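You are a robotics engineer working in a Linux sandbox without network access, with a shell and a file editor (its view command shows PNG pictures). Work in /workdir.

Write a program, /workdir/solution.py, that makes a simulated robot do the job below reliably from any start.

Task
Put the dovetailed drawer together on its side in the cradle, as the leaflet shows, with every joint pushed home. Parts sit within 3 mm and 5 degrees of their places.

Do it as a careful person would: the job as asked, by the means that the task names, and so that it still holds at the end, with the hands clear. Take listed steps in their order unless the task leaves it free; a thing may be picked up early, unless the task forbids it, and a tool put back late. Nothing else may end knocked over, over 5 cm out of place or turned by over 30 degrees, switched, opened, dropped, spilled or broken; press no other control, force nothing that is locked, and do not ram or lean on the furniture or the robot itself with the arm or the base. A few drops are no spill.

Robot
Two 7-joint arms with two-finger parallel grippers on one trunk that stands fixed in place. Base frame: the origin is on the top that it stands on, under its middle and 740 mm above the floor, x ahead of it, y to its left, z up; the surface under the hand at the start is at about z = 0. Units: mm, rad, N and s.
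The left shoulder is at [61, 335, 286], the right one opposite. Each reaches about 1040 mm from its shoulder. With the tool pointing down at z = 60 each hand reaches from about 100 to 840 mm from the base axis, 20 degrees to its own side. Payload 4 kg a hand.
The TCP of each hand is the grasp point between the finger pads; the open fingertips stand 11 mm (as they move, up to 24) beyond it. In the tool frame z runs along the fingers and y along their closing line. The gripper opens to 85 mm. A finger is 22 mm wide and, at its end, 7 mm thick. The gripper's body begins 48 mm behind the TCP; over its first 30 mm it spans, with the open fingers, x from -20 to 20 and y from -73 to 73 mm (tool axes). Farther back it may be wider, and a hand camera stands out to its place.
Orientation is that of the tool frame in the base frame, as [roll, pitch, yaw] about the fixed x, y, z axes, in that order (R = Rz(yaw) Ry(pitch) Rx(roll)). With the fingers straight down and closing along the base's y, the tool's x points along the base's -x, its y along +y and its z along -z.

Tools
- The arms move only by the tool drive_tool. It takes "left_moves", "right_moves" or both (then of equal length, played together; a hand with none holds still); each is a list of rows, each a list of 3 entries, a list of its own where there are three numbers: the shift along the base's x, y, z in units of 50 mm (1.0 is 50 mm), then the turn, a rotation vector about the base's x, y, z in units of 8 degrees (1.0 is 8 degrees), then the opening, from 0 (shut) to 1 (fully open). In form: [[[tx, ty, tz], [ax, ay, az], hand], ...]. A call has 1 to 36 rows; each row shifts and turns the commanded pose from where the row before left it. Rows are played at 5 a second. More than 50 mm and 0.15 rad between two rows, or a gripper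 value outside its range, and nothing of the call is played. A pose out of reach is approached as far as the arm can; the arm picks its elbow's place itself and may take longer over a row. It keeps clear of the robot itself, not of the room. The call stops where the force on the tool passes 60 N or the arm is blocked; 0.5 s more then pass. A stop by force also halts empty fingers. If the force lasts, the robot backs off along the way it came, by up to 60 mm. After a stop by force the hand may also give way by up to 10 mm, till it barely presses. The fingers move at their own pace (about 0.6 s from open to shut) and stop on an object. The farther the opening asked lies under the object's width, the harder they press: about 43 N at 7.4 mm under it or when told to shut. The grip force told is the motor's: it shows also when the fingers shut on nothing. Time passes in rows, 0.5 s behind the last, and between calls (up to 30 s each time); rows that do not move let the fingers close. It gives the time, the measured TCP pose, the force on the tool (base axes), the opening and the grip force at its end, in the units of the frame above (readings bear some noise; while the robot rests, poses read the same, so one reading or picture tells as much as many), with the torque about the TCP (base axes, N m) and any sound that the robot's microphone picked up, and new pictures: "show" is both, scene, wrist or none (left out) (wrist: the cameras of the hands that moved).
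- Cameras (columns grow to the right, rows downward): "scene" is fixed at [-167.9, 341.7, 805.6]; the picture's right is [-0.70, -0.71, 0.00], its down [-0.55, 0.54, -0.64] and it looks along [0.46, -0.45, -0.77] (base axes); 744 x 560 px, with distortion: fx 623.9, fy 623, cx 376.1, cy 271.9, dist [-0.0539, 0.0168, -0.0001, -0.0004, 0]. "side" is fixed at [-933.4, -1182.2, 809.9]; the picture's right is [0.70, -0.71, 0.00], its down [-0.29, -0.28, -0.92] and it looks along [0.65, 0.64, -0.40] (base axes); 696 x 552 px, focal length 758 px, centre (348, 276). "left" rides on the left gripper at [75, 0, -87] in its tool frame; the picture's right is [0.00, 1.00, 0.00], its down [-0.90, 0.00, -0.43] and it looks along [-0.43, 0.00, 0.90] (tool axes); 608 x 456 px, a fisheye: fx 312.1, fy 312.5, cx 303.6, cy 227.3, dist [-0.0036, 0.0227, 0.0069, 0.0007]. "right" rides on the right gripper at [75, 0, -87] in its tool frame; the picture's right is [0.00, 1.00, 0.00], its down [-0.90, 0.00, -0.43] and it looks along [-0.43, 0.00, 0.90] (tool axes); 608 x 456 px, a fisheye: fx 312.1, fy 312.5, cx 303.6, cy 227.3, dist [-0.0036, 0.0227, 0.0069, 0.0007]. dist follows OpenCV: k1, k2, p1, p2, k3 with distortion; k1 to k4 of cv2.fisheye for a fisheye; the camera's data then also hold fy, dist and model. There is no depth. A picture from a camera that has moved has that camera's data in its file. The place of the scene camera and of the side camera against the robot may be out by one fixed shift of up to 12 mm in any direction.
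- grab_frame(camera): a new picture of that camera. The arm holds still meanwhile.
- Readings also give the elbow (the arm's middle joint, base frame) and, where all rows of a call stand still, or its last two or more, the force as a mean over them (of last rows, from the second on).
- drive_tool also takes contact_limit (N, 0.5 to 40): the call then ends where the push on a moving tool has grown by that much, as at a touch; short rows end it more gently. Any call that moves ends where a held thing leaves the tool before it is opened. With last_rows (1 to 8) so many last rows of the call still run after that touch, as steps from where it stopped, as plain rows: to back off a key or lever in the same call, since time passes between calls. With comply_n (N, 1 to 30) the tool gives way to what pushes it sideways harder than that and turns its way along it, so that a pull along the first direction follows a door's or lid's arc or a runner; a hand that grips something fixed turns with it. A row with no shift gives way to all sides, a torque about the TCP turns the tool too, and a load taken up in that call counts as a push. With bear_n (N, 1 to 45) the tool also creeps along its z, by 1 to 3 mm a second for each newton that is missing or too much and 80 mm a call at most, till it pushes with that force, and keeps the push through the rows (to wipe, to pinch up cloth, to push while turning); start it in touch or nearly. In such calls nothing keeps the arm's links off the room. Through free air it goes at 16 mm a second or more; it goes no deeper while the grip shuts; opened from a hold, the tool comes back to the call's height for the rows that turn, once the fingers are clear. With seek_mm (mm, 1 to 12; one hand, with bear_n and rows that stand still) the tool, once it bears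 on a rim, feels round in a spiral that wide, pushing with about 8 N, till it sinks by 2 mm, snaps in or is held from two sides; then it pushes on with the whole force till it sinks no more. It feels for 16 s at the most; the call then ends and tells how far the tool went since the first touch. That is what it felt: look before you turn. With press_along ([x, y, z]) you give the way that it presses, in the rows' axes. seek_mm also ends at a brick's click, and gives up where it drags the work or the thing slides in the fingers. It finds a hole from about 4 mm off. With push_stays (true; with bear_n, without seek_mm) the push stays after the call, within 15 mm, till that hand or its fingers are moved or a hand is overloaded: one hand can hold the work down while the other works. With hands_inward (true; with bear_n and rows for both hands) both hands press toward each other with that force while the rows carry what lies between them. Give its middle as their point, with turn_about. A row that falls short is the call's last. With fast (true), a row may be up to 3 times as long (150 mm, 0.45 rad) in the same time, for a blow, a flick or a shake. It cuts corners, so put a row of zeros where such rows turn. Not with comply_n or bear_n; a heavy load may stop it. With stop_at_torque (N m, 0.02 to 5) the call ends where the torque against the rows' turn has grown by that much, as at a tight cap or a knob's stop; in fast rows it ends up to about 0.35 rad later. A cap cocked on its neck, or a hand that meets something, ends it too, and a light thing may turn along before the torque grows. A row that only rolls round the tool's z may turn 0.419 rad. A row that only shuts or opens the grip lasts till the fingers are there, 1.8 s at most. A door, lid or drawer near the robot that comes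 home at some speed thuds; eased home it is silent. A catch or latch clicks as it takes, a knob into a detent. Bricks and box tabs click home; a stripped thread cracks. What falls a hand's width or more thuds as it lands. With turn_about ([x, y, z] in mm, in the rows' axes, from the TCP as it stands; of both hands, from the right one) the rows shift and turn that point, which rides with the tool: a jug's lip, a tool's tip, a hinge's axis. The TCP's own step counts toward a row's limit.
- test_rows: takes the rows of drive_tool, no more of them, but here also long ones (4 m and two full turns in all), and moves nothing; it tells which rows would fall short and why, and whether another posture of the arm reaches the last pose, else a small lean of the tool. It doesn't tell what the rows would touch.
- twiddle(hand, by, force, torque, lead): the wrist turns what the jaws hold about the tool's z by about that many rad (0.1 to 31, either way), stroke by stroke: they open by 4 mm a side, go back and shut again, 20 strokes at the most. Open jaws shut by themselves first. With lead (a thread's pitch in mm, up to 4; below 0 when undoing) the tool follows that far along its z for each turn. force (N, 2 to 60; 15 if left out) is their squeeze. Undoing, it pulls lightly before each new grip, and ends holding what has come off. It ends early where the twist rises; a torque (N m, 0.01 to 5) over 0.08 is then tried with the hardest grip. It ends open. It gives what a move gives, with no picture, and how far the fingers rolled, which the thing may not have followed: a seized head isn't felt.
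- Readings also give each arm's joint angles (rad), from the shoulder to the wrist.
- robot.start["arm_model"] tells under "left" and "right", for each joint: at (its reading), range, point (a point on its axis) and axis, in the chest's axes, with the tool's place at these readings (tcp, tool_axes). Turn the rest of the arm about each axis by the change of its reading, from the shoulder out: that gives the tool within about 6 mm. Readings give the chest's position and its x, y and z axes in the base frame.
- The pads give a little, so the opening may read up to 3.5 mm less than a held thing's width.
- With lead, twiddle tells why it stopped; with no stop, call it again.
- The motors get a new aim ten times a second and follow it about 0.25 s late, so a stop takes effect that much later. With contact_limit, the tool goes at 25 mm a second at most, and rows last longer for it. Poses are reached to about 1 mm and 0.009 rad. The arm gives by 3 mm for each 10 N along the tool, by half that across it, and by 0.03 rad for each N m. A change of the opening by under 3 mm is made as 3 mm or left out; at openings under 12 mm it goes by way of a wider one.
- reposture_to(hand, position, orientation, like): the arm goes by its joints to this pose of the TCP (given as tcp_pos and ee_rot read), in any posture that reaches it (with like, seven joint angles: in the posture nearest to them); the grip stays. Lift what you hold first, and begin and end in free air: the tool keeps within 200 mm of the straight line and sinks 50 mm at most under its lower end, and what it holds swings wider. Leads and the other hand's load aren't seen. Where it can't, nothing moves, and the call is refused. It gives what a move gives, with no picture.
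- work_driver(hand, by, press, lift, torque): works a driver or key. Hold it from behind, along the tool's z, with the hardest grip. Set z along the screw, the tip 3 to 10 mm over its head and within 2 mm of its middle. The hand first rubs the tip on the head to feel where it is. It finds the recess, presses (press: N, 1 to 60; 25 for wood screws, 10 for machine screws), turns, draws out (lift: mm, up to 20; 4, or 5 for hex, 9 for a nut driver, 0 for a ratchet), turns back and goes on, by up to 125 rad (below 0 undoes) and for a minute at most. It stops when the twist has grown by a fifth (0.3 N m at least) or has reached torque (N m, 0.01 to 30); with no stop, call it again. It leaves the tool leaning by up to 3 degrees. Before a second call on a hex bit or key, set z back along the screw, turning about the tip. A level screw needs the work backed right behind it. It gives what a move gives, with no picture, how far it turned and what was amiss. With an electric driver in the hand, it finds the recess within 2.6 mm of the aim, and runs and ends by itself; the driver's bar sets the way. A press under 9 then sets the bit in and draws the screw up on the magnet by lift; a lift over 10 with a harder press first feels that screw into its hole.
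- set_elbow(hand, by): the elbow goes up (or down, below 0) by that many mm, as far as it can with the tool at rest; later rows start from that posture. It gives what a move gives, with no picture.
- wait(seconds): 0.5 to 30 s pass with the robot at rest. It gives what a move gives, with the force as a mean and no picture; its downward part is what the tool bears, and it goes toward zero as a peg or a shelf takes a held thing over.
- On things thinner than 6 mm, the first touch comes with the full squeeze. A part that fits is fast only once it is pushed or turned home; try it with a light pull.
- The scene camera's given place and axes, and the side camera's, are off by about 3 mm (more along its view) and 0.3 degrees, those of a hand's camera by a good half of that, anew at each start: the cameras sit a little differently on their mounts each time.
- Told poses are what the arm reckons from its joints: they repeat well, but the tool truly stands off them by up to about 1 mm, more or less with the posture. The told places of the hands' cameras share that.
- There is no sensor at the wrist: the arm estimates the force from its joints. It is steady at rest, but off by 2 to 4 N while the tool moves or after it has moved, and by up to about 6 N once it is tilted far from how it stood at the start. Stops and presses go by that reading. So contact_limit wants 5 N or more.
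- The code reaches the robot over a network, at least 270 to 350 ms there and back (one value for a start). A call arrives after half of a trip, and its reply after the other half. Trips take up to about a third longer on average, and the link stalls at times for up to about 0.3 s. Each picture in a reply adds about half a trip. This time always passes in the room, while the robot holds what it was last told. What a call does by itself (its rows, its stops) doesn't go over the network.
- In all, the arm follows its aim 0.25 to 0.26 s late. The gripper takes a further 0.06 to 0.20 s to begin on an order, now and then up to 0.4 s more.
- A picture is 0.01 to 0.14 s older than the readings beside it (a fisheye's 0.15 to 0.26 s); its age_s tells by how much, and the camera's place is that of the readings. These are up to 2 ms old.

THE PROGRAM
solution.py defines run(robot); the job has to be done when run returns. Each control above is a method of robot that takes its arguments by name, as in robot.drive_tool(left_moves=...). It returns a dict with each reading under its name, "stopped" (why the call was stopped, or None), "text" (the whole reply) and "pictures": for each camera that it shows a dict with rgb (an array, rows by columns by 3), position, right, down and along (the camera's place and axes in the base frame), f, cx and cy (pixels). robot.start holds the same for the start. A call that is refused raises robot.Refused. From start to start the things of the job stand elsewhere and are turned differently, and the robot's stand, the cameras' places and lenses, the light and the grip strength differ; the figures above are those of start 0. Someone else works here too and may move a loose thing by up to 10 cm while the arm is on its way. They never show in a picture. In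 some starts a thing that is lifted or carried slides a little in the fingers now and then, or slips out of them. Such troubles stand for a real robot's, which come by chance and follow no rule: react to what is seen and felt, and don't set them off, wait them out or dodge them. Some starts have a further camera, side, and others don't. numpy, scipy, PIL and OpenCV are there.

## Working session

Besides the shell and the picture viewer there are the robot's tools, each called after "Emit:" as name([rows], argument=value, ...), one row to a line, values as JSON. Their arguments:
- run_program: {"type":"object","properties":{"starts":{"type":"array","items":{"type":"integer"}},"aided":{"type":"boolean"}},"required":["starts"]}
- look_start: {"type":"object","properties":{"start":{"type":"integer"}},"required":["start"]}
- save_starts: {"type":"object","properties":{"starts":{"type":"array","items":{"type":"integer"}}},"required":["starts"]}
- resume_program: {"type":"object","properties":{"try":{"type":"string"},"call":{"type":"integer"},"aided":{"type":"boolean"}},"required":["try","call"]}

Start 0 reads:
time_s: 0.0
left_tcp_pos: [441.6, 130.6, 346.2]
left_ee_rot: [-3.142, 0.002, -3.14]
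left_force: [0.0, 0.0, 0.0]
left_wrist_torque: [0.0, 0.0, 0.0]
left_grip_width: 85.3
left_finger_force: 0.1
left_joint angles: [0.122, 0.326, -0.513, 1.382, 0.161, 1.471, 2.512]
left_elbow: [192.2, 319.9, 685.0]
right_tcp_pos: [468.8, -276.7, 270.3]
right_ee_rot: [-3.141, 0.002, 3.14]
right_force: [0.0, 0.0, 0.0]
right_wrist_torque: [0.0, 0.0, 0.0]
right_grip_width: 85.3
right_finger_force: 0.0
right_joint angles: [-0.693, 0.7, -1.45, 1.62, 0.702, 1.454, 2.321]
right_elbow: [257.8, -507.9, 612.1]
chest position: [-0.1, -0.0, 285.8]
chest axes: [[1.0, 0.0, 0.0], [0.0, 1.0, 0.0], [0.0, 0.0, 1.0]]
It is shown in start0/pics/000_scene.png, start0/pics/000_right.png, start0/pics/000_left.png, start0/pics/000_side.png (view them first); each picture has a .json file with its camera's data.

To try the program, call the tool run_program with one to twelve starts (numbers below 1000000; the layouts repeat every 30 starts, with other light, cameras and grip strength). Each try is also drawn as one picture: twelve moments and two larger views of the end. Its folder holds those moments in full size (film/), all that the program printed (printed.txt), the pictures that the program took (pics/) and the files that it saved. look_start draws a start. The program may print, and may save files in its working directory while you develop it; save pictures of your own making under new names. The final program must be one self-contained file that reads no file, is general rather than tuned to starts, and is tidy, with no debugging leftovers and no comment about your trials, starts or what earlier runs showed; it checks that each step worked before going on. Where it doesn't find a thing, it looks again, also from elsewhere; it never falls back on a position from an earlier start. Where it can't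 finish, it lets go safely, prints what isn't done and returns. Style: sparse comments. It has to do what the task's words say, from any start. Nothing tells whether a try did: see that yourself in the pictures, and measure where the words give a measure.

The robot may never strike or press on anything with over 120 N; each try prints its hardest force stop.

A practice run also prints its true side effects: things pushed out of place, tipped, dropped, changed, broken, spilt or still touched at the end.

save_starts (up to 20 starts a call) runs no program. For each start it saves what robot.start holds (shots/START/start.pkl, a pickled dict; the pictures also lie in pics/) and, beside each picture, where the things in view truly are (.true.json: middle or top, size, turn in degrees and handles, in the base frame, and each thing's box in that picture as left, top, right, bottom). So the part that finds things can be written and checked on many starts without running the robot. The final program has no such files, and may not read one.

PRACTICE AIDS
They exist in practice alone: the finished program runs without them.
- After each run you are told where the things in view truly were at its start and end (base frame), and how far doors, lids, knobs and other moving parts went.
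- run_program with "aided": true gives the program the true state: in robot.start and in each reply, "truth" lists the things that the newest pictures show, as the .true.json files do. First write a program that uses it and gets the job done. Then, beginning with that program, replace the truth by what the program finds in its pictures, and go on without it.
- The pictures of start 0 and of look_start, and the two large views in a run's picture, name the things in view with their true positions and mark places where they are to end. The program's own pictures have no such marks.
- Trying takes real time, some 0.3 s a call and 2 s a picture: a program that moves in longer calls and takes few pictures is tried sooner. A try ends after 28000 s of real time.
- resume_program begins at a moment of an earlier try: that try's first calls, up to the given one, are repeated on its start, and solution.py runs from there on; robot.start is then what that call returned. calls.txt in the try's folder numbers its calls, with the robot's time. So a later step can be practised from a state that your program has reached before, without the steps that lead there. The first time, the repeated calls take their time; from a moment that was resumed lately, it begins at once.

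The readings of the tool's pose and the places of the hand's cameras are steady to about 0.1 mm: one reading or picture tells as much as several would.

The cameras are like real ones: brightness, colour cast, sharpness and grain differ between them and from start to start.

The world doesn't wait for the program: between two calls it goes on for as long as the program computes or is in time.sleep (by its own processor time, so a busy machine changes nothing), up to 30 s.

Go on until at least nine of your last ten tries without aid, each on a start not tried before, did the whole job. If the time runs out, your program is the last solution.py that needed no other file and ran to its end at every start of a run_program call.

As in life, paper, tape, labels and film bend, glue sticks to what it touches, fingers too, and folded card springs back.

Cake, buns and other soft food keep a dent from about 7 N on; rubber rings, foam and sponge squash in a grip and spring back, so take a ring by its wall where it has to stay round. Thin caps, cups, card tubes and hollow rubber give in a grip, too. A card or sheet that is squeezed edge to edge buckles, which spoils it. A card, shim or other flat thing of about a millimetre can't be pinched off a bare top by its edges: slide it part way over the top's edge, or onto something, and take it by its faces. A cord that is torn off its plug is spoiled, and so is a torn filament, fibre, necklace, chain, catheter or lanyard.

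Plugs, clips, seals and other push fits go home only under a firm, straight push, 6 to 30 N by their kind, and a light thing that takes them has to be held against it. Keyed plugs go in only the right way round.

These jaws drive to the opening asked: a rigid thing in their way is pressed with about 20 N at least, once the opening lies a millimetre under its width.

```bash
cd /workdir; ls -laR . | head -50; cat start0/pics/*.json; nproc; free -g; python3 -c "import cv2, numpy, scipy; print(cv2.__version__, numpy.__version__, scipy.__version__)"; pip list 2>/dev/null
```

```text
.:
total 16
drwxr-xr-x  4 agent agent 4096 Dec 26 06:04 .
drwxr-xr-x 22 root  root  4096 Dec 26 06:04 ..
drwxr-xr-x  2 agent agent 4096 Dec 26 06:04 pics
drwxr-xr-x  3 agent agent 4096 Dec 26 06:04 start0

./pics:
total 8
drwxr-xr-x 2 agent agent 4096 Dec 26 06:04 .
drwxr-xr-x 4 agent agent 4096 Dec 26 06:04 ..

./start0:
total 12
drwxr-xr-x 3 agent agent 4096 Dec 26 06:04 .
drwxr-xr-x 4 agent agent 4096 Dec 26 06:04 ..
drwxr-xr-x 2 agent agent 4096 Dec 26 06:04 pics

./start0/pics:
total 2148
drwxr-xr-x 2 agent agent   4096 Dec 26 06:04 .
drwxr-xr-x 3 agent agent   4096 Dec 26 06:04 ..
-rw-r--r-- 1 agent agent    265 Jan  1  1970 000_left.json
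-rw-r--r-- 1 agent agent 432168 Jan  1  1970 000_left.png
-rw-r--r-- 1 agent agent    270 Jan  1  1970 000_right.json
-rw-r--r-- 1 agent agent 472078 Jan  1  1970 000_right.png
-rw-r--r-- 1 agent agent    274 Jan  1  1970 000_scene.json
-rw-r--r-- 1 agent agent 607574 Jan  1  1970 000_scene.png
-rw-r--r-- 1 agent agent    198 Jan  1  1970 000_side.json
-rw-r--r-- 1 agent agent 654374 Jan  1  1970 000_side.png
{"position": [366.4, 129.9, 433.7], "right": [-0.0012, 1.0, 0.0007], "down": [0.902, 0.0008, 0.4318], "along": [0.4318, 0.0011, -0.902], "f": 312.1, "cx": 303.6, "cy": 227.3, "fy": 312.5, "dist": [-0.0036, 0.0227, 0.0069, 0.0007], "model": "fisheye", "age_s": 0.17}{"position": [392.8, -276.2, 357.9], "right": [0.0014, 1.0, 0.0006], "down": [0.9015, -0.0016, 0.4327], "along": [0.4327, -0.0001, -0.9015], "f": 312.1, "cx": 303.6, "cy": 227.3, "fy": 312.5, "dist": [-0.0036, 0.0227, 0.0069, 0.0007], "model": "fisheye", "age_s": 0.218}{"position": [-167.9, 341.7, 805.6], "right": [-0.703, -0.7112, 0.0], "down": [-0.5452, 0.5389, -0.6421], "along": [0.4567, -0.4515, -0.7666], "f": 623.9, "cx": 376.1, "cy": 271.9, "fy": 623.0, "dist": [-0.0539, 0.0168, -0.0001, -0.0004, 0], "model": "radial", "age_s": 0.1}{"position": [-933.4, -1182.2, 809.9], "right": [0.7009, -0.7133, 0.0], "down": [-0.2851, -0.2801, -0.9167], "along": [0.6538, 0.6425, -0.3996], "f": 758.3, "cx": 348.0, "cy": 276.0, "age_s": 0.045}2
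               total        used        free      shared  buff/cache   available
Mem:               3           0           3           0           0           3
Swap:              0           0           0
4.12.0 2.3.5 1.16.1
```

View /workdir/start0/pics/000_scene.png

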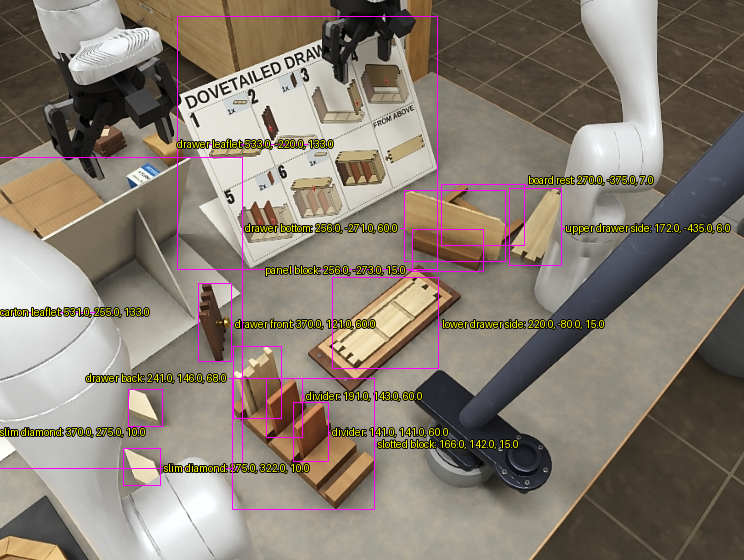

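View /workdir/start0/pics/000_right.png

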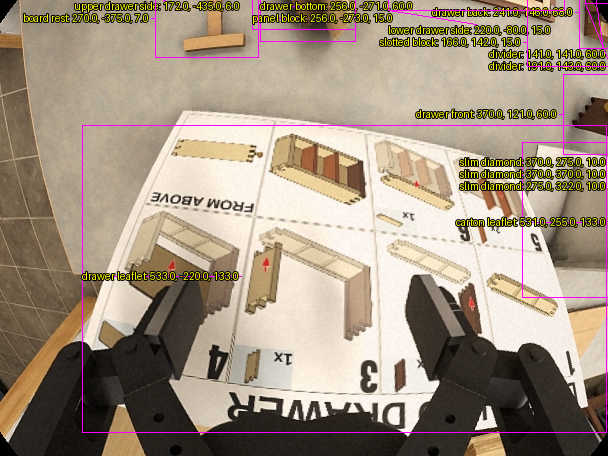

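View /workdir/start0/pics/000_left.png

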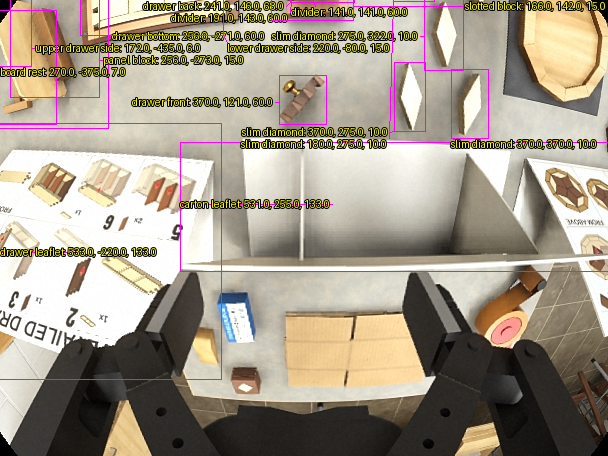

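View /workdir/start0/pics/000_side.png

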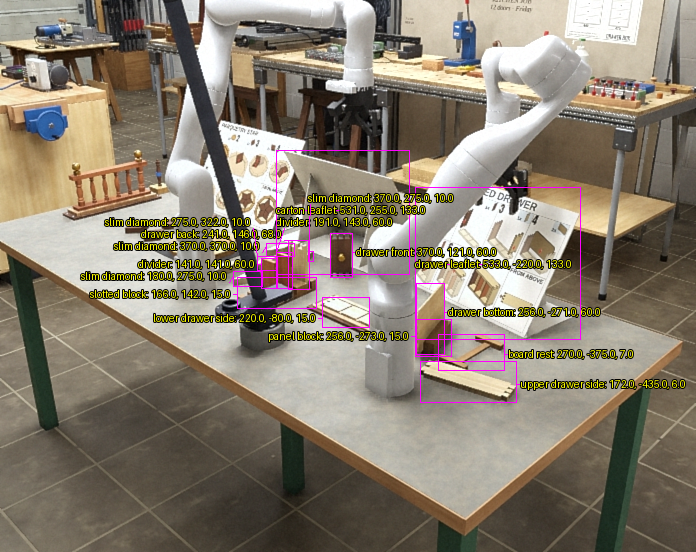

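Emit:
save_starts(starts=[0,1,2,3,4,5,6,7,8,9,10,11,12,13,14,15,16,17,18,19])

```text
shots/0: start.pkl, pics/000_scene.true.json, pics/000_right.true.json, pics/000_left.true.json, pics/000_side.true.json
shots/1: start.pkl, pics/000_scene.true.json, pics/000_right.true.json, pics/000_left.true.json, pics/000_side.true.json
shots/2: start.pkl, pics/000_scene.true.json, pics/000_right.true.json, pics/000_left.true.json, pics/000_side.true.json
shots/3: start.pkl, pics/000_scene.true.json, pics/000_right.true.json, pics/000_left.true.json, pics/000_side.true.json
shots/4: start.pkl, pics/000_scene.true.json, pics/000_right.true.json, pics/000_left.true.json, pics/000_side.true.json
shots/5: start.pkl, pics/000_scene.true.json, pics/000_right.true.json, pics/000_left.true.json, pics/000_side.true.json
shots/6: start.pkl, pics/000_scene.true.json, pics/000_right.true.json, pics/000_left.true.json, pics/000_side.true.json
shots/7: start.pkl, pics/000_scene.true.json, pics/000_right.true.json, pics/000_left.true.json, pics/000_side.true.json
shots/8: start.pkl, pics/000_scene.true.json, pics/000_right.true.json, pics/000_left.true.json, pics/000_side.true.json
shots/9: start.pkl, pics/000_scene.true.json, pics/000_right.true.json, pics/000_left.true.json, pics/000_side.true.json
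shots/10: start.pkl, pics/000_scene.true.json, pics/000_right.true.json, pics/000_left.true.json, pics/000_side.true.json
shots/11: start.pkl, pics/000_scene.true.json, pics/000_right.true.json, pics/000_left.true.json, pics/000_side.true.json
shots/12: start.pkl, pics/000_scene.true.json, pics/000_right.true.json, pics/000_left.true.json, pics/000_side.true.json
shots/13: start.pkl, pics/000_scene.true.json, pics/000_right.true.json, pics/000_left.true.json, pics/000_side.true.json
shots/14: start.pkl, pics/000_scene.true.json, pics/000_right.true.json, pics/000_left.true.json, pics/000_side.true.json
shots/15: start.pkl, pics/000_scene.true.json, pics/000_right.true.json, pics/000_left.true.json, pics/000_side.true.json
shots/16: start.pkl, pics/000_scene.true.json, pics/000_right.true.json, pics/000_left.true.json, pics/000_side.true.json
shots/17: start.pkl, pics/000_scene.true.json, pics/000_right.true.json, pics/000_left.true.json, pics/000_side.true.json
shots/18: start.pkl, pics/000_scene.true.json, pics/000_right.true.json, pics/000_left.true.json, pics/000_side.true.json
shots/19: start.pkl, pics/000_scene.true.json, pics/000_right.true.json, pics/000_left.true.json, pics/000_side.true.json
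```

Emit:
save_starts(starts=[20,21,22,23,24,25,26,27,28,29])

```text
shots/20: start.pkl, pics/000_scene.true.json, pics/000_right.true.json, pics/000_left.true.json, pics/000_side.true.json
shots/21: start.pkl, pics/000_scene.true.json, pics/000_right.true.json, pics/000_left.true.json, pics/000_side.true.json
shots/22: start.pkl, pics/000_scene.true.json, pics/000_right.true.json, pics/000_left.true.json, pics/000_side.true.json
shots/23: start.pkl, pics/000_scene.true.json, pics/000_right.true.json, pics/000_left.true.json, pics/000_side.true.json
shots/24: start.pkl, pics/000_scene.true.json, pics/000_right.true.json, pics/000_left.true.json, pics/000_side.true.json
shots/25: start.pkl, pics/000_scene.true.json, pics/000_right.true.json, pics/000_left.true.json, pics/000_side.true.json
shots/26: start.pkl, pics/000_scene.true.json, pics/000_right.true.json, pics/000_left.true.json, pics/000_side.true.json
shots/27: start.pkl, pics/000_scene.true.json, pics/000_right.true.json, pics/000_left.true.json, pics/000_side.true.json
shots/28: start.pkl, pics/000_scene.true.json, pics/000_right.true.json, pics/000_left.true.json, pics/000_side.true.json
shots/29: start.pkl, pics/000_scene.true.json, pics/000_right.true.json, pics/000_left.true.json, pics/000_side.true.json
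```

```bash
cd /workdir; ls -R shots/0; cat shots/0/pics/000_scene.true.json; echo; python3 -c "
import pickle
s=pickle.load(open('shots/0/start.pkl','rb'))
for k,v in s.items():
    if k=='pictures':
        for c,p in v.items(): print(c,{a:(b if a!='rgb' else b.shape) for a,b in p.items()})
    else: print(k,v)
"
```

```text
shots/0:
pics
start.pkl

shots/0/pics:
000_left.json
000_left.png
000_left.true.json
000_right.json
000_right.png
000_right.true.json
000_scene.json
000_scene.png
000_scene.true.json
000_side.json
000_side.png
000_side.true.json
{"time_s": 0.0, "things": [{"name": "drawer front", "centre": [370.0, 121.0, 60.0], "size": [31.0, 56.0, 119.0], "yaw": 49.0, "tilt": 0, "foot_top_z": [0.0, 119.0], "box": [198, 283, 231, 361]}, {"name": "drawer back", "centre": [241.0, 146.0, 68.0], "size": [12.0, 56.0, 119.0], "yaw": 3.0, "tilt": 0, "foot_top_z": [8.0, 127.0], "box": [233, 346, 281, 418]}, {"name": "drawer bottom", "centre": [256.0, -271.0, 60.0], "size": [173.0, 4.0, 104.0], "yaw": 20.0, "tilt": 3, "foot_top_z": [8.0, 112.0], "box": [404, 190, 505, 261]}, {"name": "divider", "centre": [141.0, 141.0, 60.0], "size": [8.0, 44.0, 104.0], "yaw": 3.0, "tilt": 0, "foot_top_z": [8.0, 112.0], "box": [293, 402, 328, 461]}, {"name": "divider", "centre": [191.0, 143.0, 60.0], "size": [8.0, 44.0, 104.0], "yaw": 3.0, "tilt": 0, "foot_top_z": [8.0, 112.0], "box": [266, 378, 302, 437]}, {"name": "upper drawer side", "centre": [172.0, -435.0, 6.0], "size": [190.0, 56.0, 12.0], "yaw": 102.0, "tilt": 0, "foot_top_z": [0.0, 12.0], "box": [509, 188, 561, 265]}, {"name": "drawer leaflet", "centre": [533.0, -220.0, 133.0], "size": [420.0, 193.0, 265.0], "yaw": -97.0, "tilt": 0, "foot_top_z": [0.0, 265.0], "box": [177, 16, 437, 269]}, {"name": "carton leaflet", "centre": [531.0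, 255.0, 133.0], "size": [420.0, 193.0, 265.0], "yaw": 90.0, "tilt": 0, "foot_top_z": [0.0, 265.0], "box": [-12, 157, 242, 468]}, {"name": "panel block", "centre": [256.0, -273.0, 15.0], "size": [55.0, 120.0, 30.0], "yaw": -70.0, "tilt": 0, "foot_top_z": [0.0, 30.0], "box": [412, 229, 483, 271]}, {"name": "board rest", "centre": [270.0, -375.0, 7.0], "size": [68.0, 144.0, 14.0], "yaw": -90.0, "tilt": 0, "foot_top_z": [0.0, 14.0], "box": [441, 184, 524, 245]}, {"name": "slim diamond", "centre": [370.0, 275.0, 10.0], "size": [30.0, 93.0, 20.0], "yaw": -83.0, "tilt": 0, "foot_top_z": [0.0, 20.0], "box": [128, 389, 162, 426]}, {"name": "lower drawer side", "centre": [220.0, -80.0, 15.0], "size": [190.0, 56.0, 12.0], "yaw": -90.0, "tilt": 0, "foot_top_z": [9.0, 21.0], "box": [332, 277, 438, 368]}, {"name": "slim diamond", "centre": [370.0, 370.0, 10.0], "size": [30.0, 93.0, 20.0], "yaw": -99.0, "tilt": 0, "foot_top_z": [0.0, 20.0]}, {"name": "slim diamond", "centre": [275.0, 322.0, 10.0], "size": [30.0, 93.0, 20.0], "yaw": -86.0, "tilt": 0, "foot_top_z": [0.0, 20.0], "box": [123, 448, 160, 485]}, {"name": "slotted block", "centre": [166.0, 142.0, 15.0], "size": [200.0, 75.0, 30.0], "yaw": 3.0, "tilt": 0, "foot_top_z": [0.0, 30.0], "box": [232, 378, 374, 509]}, {"name": "slim diamond", "centre": [180.0, 275.0, 10.0], "size": [30.0, 93.0, 20.0], "yaw": -96.0, "tilt": 0, "foot_top_z": [0.0, 20.0]}]}
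stopped None
text time_s: 0.0
left_tcp_pos: [441.6, 130.6, 346.2]
left_ee_rot: [-3.142, 0.002, -3.14]
left_force: [0.0, 0.0, 0.0]
left_wrist_torque: [0.0, 0.0, 0.0]
left_grip_width: 85.3
left_finger_force: 0.1
left_joint angles: [0.122, 0.326, -0.513, 1.382, 0.161, 1.471, 2.512]
left_elbow: [192.2, 319.9, 685.0]
right_tcp_pos: [468.8, -276.7, 270.3]
right_ee_rot: [-3.141, 0.002, 3.14]
right_force: [0.0, 0.0, 0.0]
right_wrist_torque: [0.0, 0.0, 0.0]
right_grip_width: 85.3
right_finger_force: 0.0
right_joint angles: [-0.693, 0.7, -1.45, 1.62, 0.702, 1.454, 2.321]
right_elbow: [257.8, -507.9, 612.1]
chest position: [-0.1, -0.0, 285.8]
chest axes: [[1.0, 0.0, 0.0], [0.0, 1.0, 0.0], [0.0, 0.0, 1.0]]
time_s 0.0
left_tcp_pos [441.6, 130.6, 346.2]
left_ee_rot [-3.142, 0.002, -3.14]
left_force [0.0, 0.0, 0.0]
left_wrist_torque [0.0, 0.0, 0.0]
left_grip_width 85.3
left_finger_force 0.1
left_joint angles [0.122, 0.326, -0.513, 1.382, 0.161, 1.471, 2.512]
left_elbow [192.2, 319.9, 685.0]
right_tcp_pos [468.8, -276.7, 270.3]
right_ee_rot [-3.141, 0.002, 3.14]
right_force [0.0, 0.0, 0.0]
right_wrist_torque [0.0, 0.0, 0.0]
right_grip_width 85.3
right_finger_force 0.0
right_joint angles [-0.693, 0.7, -1.45, 1.62, 0.702, 1.454, 2.321]
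right_elbow [257.8, -507.9, 612.1]
chest position [-0.1, -0.0, 285.8]
chest axes [[1.0, 0.0, 0.0], [0.0, 1.0, 0.0], [0.0, 0.0, 1.0]]
scene {'position': array([-167.9,  341.7,  805.6]), 'right': array([-0.703 , -0.7112,  0.    ]), 'down': array([-0.5452,  0.5389, -0.6421]), 'along': array([ 0.4567, -0.4515, -0.7666]), 'f': 623.9, 'cx': 376.1, 'cy': 271.9, 'fy': 623.0, 'dist': array([-0.0539,  0.0168, -0.0001, -0.0004,  0.    ]), 'model': 'radial', 'age_s': 0.1, 'rgb': (560, 744, 3)}
right {'position': array([ 392.8, -276.2,  357.9]), 'right': array([1.4e-03, 1.0e+00, 6.0e-04]), 'down': array([ 0.9015, -0.0016,  0.4327]), 'along': array([ 4.327e-01, -1.000e-04, -9.015e-01]), 'f': 312.1, 'cx': 303.6, 'cy': 227.3, 'fy': 312.5, 'dist': array([-0.0036,  0.0227,  0.0069,  0.0007]), 'model': 'fisheye', 'age_s': 0.218, 'rgb': (456, 608, 3)}
left {'position': array([366.4, 129.9, 433.7]), 'right': array([-1.2e-03,  1.0e+00,  7.0e-04]), 'down': array([9.020e-01, 8.000e-04, 4.318e-01]), 'along': array([ 0.4318,  0.0011, -0.902 ]), 'f': 312.1, 'cx': 303.6, 'cy': 227.3, 'fy': 312.5, 'dist': array([-0.0036,  0.0227,  0.0069,  0.0007]), 'model': 'fisheye', 'age_s': 0.17, 'rgb': (456, 608, 3)}
side {'position': array([ -933.4, -1182.2,   809.9]), 'right': array([ 0.7009, -0.7133,  0.    ]), 'down': array([-0.2851, -0.2801, -0.9167]), 'along': array([ 0.6538,  0.6425, -0.3996]), 'f': 758.3, 'cx': 348.0, 'cy': 276.0, 'age_s': 0.045, 'rgb': (552, 696, 3)}
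arm_model {'left': {'at': [0.1227, 0.3269, -0.51313, 1.3823, 0.15987, 1.47219, 2.51223], 'range': [[-3.05433, 3.05433], [-2.19911, 2.19911], [-3.05433, 3.05433], [0.03491, 2.53073], [-3.05433, 3.05433], [-2.04204, 2.04204], [-3.05433, 3.05433]], 'point': [[60.0, 330.0, -128.3], [60.7, 335.3, 0.0], [128.5, 333.4, 199.3], [191.9, 320.0, 399.5], [356.1, 192.9, 380.2], [441.3, 130.8, 369.9], [441.4, 130.6, 202.4]], 'axis': [[0.0, 0.0, -1.0], [0.1223, 0.9925, 0.0], [0.3187, -0.0393, 0.947], [0.5679, 0.8078, -0.1576], [0.8051, -0.585, -0.0974], [0.5879, 0.8089, 0.0008], [0.0013, 0.0, -1.0]], 'slides': [False, False, False, False, False, False, False], 'tcp': [441.6, 130.6, 60.4], 'tool_axes': [[-1.0, -0.001, -0.0013], [-0.001, 1.0, 0.0], [0.0013, 0.0, -1.0]]}, 'right': {'at': [-0.69237, 0.70005, -1.45072, 1.61949, 0.70127, 1.45456, 2.32164], 'range': [[-3.05433, 3.05433], [-2.19911, 2.19911], [-3.05433, 3.05433], [0.03491, 2.53073], [-3.05433, 3.05433], [-2.04204, 2.04204], [-3.05433, 3.05433]], 'point': [[60.0, -330.0, -128.3], [56.6, -334.1, 0.0], [156.8, -425.6, 160.9], [257.9, -508.4, 325.9], [396.2, -353.6, 306.2], [468.1, -276.7, 294.1], [468.3, -276.6, 126.6]], 'axis': [[0.0, 0.0, 1.0], [0.6384, 0.7697, 0.0], [-0.4959, 0.4113, -0.7649], [-0.5081, 0.5769, 0.6396], [-0.6793, -0.7249, 0.1143], [-0.7299, 0.6836, -0.0018], [-0.0025, 0.0, 1.0]], 'slides': [False, False, False, False, False, False, False], 'tcp': [468.7, -276.6, -15.4], 'tool_axes': [[-1.0, 0.0018, -0.0025], [0.0018, 1.0, 0.0], [0.0025, 0.0, -1.0]]}}
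```

```bash
cd /workdir; mkdir -p tools tmp; cat > tools/list.py <<'E'
import json,glob,pickle
for s in range(30):
    th={}
    L=[]
    for f in glob.glob(f'shots/{s}/pics/*.true.json'):
        for t in json.load(open(f))['things']:
            k=(t['name'],tuple(t['centre']))
            th[k]=t
    st=pickle.load(open(f'shots/{s}/start.pkl','rb'))
    print('start',s,list(st['pictures']),st['left_tcp_pos'],st['right_tcp_pos'],st['chest position'],st['pictures']['scene']['position'])
    for k in sorted(th):
        t=th[k]
        if 'diamond' in t['name']: continue
        print('   ',t['name'],t['centre'],t['size'],t['yaw'],t['tilt'],t['foot_top_z'])
E
python3 tools/list.py | head -330
```

```text
start 0 ['scene', 'right', 'left', 'side'] [441.6, 130.6, 346.2] [468.8, -276.7, 270.3] [-0.1, -0.0, 285.8] [-167.9  341.7  805.6]
    board rest [270.0, -375.0, 7.0] [68.0, 144.0, 14.0] -90.0 0 [0.0, 14.0]
    carton leaflet [531.0, 255.0, 133.0] [420.0, 193.0, 265.0] 90.0 0 [0.0, 265.0]
    divider [141.0, 141.0, 60.0] [8.0, 44.0, 104.0] 3.0 0 [8.0, 112.0]
    divider [191.0, 143.0, 60.0] [8.0, 44.0, 104.0] 3.0 0 [8.0, 112.0]
    drawer back [241.0, 146.0, 68.0] [12.0, 56.0, 119.0] 3.0 0 [8.0, 127.0]
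    drawer bottom [256.0, -271.0, 60.0] [173.0, 4.0, 104.0] 20.0 3 [8.0, 112.0]
    drawer front [370.0, 121.0, 60.0] [31.0, 56.0, 119.0] 49.0 0 [0.0, 119.0]
    drawer leaflet [533.0, -220.0, 133.0] [420.0, 193.0, 265.0] -97.0 0 [0.0, 265.0]
    lower drawer side [220.0, -80.0, 15.0] [190.0, 56.0, 12.0] -90.0 0 [9.0, 21.0]
    panel block [256.0, -273.0, 15.0] [55.0, 120.0, 30.0] -70.0 0 [0.0, 30.0]
    slotted block [166.0, 142.0, 15.0] [200.0, 75.0, 30.0] 3.0 0 [0.0, 30.0]
    upper drawer side [172.0, -435.0, 6.0] [190.0, 56.0, 12.0] 102.0 0 [0.0, 12.0]
start 1 ['scene', 'right', 'left', 'side'] [445.1, 312.0, 253.8] [452.1, -82.4, 259.4] [-0.0, -0.2, 285.8] [-364.7  607.4 1049.1]
    board rest [290.0, -229.0, 7.0] [68.0, 144.0, 14.0] -116.0 0 [0.0, 14.0]
    carton leaflet [631.0, 405.0, 133.0] [420.0, 193.0, 265.0] 90.0 0 [0.0, 265.0]
    divider [359.0, 234.0, 60.0] [8.0, 44.0, 104.0] -7.0 0 [8.0, 112.0]
    divider [409.0, 228.0, 60.0] [8.0, 44.0, 104.0] -7.0 0 [8.0, 112.0]
    drawer back [458.0, 223.0, 68.0] [12.0, 56.0, 119.0] -7.0 0 [8.0, 127.0]
    drawer bottom [307.0, -101.0, 60.0] [173.0, 4.0, 104.0] 15.0 3 [8.0, 112.0]
    drawer front [184.0, 120.0, 60.0] [31.0, 56.0, 119.0] -105.0 0 [0.0, 119.0]
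    drawer leaflet [577.0, -86.0, 133.0] [420.0, 193.0, 265.0] -89.0 0 [0.0, 265.0]
    lower drawer side [320.0, 70.0, 15.0] [190.0, 56.0, 12.0] -90.0 0 [9.0, 21.0]
    panel block [308.0, -103.0, 15.0] [55.0, 120.0, 30.0] -75.0 0 [0.0, 30.0]
    slotted block [384.0, 231.0, 15.0] [200.0, 75.0, 30.0] -7.0 0 [0.0, 30.0]
    upper drawer side [218.0, -283.0, 15.0] [190.0, 56.0, 12.0] -113.0 8 [-1.0, 31.0]
start 2 ['scene', 'right', 'left', 'side'] [536.0, 462.1, 291.4] [451.1, -91.1, 261.6] [0.0, 0.1, 285.8] [-525.4  754.8 1049.1]
    board rest [301.0, -292.0, 7.0] [68.0, 144.0, 14.0] -124.0 0 [0.0, 14.0]
    carton leaflet [631.0, 355.0, 133.0] [420.0, 193.0, 265.0] 90.0 0 [0.0, 265.0]
    divider [330.0, 271.0, 60.0] [8.0, 44.0, 104.0] 9.0 0 [8.0, 112.0]
    divider [379.0, 279.0, 60.0] [8.0, 44.0, 104.0] 9.0 0 [8.0, 112.0]
    drawer back [428.0, 287.0, 68.0] [12.0, 56.0, 119.0] 9.0 0 [8.0, 127.0]
    drawer bottom [252.0, -154.0, 60.0] [173.0, 4.0, 104.0] 9.0 3 [8.0, 112.0]
    drawer front [139.0, 143.0, 60.0] [31.0, 56.0, 119.0] -131.0 0 [0.0, 119.0]
    drawer leaflet [604.0, -215.0, 133.0] [420.0, 193.0, 265.0] -92.0 0 [0.0, 265.0]
    lower drawer side [320.0, 20.0, 15.0] [190.0, 56.0, 12.0] -90.0 0 [9.0, 21.0]
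    panel block [252.0, -157.0, 15.0] [55.0, 120.0, 30.0] -81.0 0 [0.0, 30.0]
    slotted block [354.0, 275.0, 15.0] [200.0, 75.0, 30.0] 9.0 0 [0.0, 30.0]
    upper drawer side [290.0, -347.0, 10.0] [190.0, 56.0, 12.0] 93.0 3 [0.0, 20.0]
start 3 ['scene', 'right', 'left', 'side'] [450.7, 91.5, 263.5] [436.9, -323.2, 297.8] [0.2, 0.1, 285.7] [-148.9  357.9  651.5]
    board rest [277.0, -451.0, 7.0] [68.0, 144.0, 14.0] -55.0 0 [0.0, 14.0]
    carton leaflet [581.0, 205.0, 133.0] [420.0, 193.0, 265.0] 90.0 0 [0.0, 265.0]
    divider [321.0, 133.0, 60.0] [8.0, 44.0, 104.0] -15.0 0 [8.0, 112.0]
    divider [369.0, 119.0, 60.0] [8.0, 44.0, 104.0] -15.0 0 [8.0, 112.0]
    drawer back [418.0, 106.0, 68.0] [12.0, 56.0, 119.0] -15.0 0 [8.0, 127.0]
    drawer bottom [304.0, -286.0, 60.0] [173.0, 4.0, 104.0] 7.0 2 [8.0, 112.0]
    drawer front [381.0, -50.0, 60.0] [31.0, 56.0, 119.0] -161.0 0 [0.0, 119.0]
    drawer leaflet [574.0, -258.0, 133.0] [420.0, 193.0, 265.0] -90.0 0 [0.0, 265.0]
    lower drawer side [270.0, -130.0, 15.0] [190.0, 56.0, 12.0] -90.0 0 [9.0, 21.0]
    panel block [304.0, -284.0, 15.0] [55.0, 120.0, 30.0] -83.0 0 [0.0, 30.0]
    slotted block [345.0, 126.0, 15.0] [200.0, 75.0, 30.0] -15.0 0 [0.0, 30.0]
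    upper drawer side [322.0, -446.0, 19.0] [190.0, 56.0, 12.0] -146.0 4 [6.0, 31.0]
start 4 ['scene', 'right', 'left', 'side'] [410.8, 207.5, 276.8] [419.2, -189.6, 352.4] [0.1, -0.1, 285.7] [-253.5  350.   768.1]
    carton leaflet [631.0, 255.0, 133.0] [420.0, 193.0, 265.0] 90.0 0 [0.0, 265.0]
    divider [341.0, 117.0, 60.0] [8.0, 44.0, 104.0] -12.0 0 [8.0, 112.0]
    divider [390.0, 107.0, 60.0] [8.0, 44.0, 104.0] -12.0 0 [8.0, 112.0]
    drawer back [439.0, 97.0, 68.0] [12.0, 56.0, 119.0] -12.0 0 [8.0, 127.0]
    drawer bottom [408.0, -249.0, 60.0] [173.0, 4.0, 104.0] 13.0 3 [8.0, 112.0]
    drawer front [178.0, 190.0, 60.0] [31.0, 56.0, 119.0] -143.0 0 [0.0, 119.0]
    drawer leaflet [630.0, -275.0, 133.0] [420.0, 193.0, 265.0] -90.0 0 [0.0, 265.0]
    lower drawer side [320.0, -80.0, 15.0] [190.0, 56.0, 12.0] -90.0 0 [9.0, 21.0]
    panel block [408.0, -251.0, 15.0] [55.0, 120.0, 30.0] -77.0 0 [0.0, 30.0]
    slotted block [366.0, 112.0, 15.0] [200.0, 75.0, 30.0] -12.0 0 [0.0, 30.0]
    upper drawer side [281.0, -467.0, 6.0] [190.0, 56.0, 12.0] 171.0 0 [0.0, 12.0]
start 5 ['scene', 'right', 'left', 'side'] [561.4, 340.0, 244.9] [436.1, -145.7, 285.0] [-0.1, 0.1, 285.7] [-46.1 427.4 925.9]
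    board rest [270.0, -275.0, 7.0] [68.0, 144.0, 14.0] -90.0 0 [0.0, 14.0]Traceback (most recent call last):
  File "/workdir/tools/list.py", line 14, in <module>
    print('   ',t['name'],t['centre'],t['size'],t['yaw'],t['tilt'],t['foot_top_z'])
                                      ~^^^^^^^^
KeyError: 'size'
```

```bash
cd /workdir; python3 -c "
from PIL import Image
im=Image.open('shots/0/pics/000_scene.png')
im.crop((160,20,460,290)).resize((1500,1350),Image.LANCZOS).save('tmp/a.png')
im.crop((180,170,580,520)).resize((1600,1400),Image.LANCZOS).save('tmp/b.png')
im=Image.open('shots/0/pics/000_right.png').rotate(180)
im.resize((1824,1368),Image.LANCZOS).save('tmp/c.png')
"
```

```text
(no output)
```

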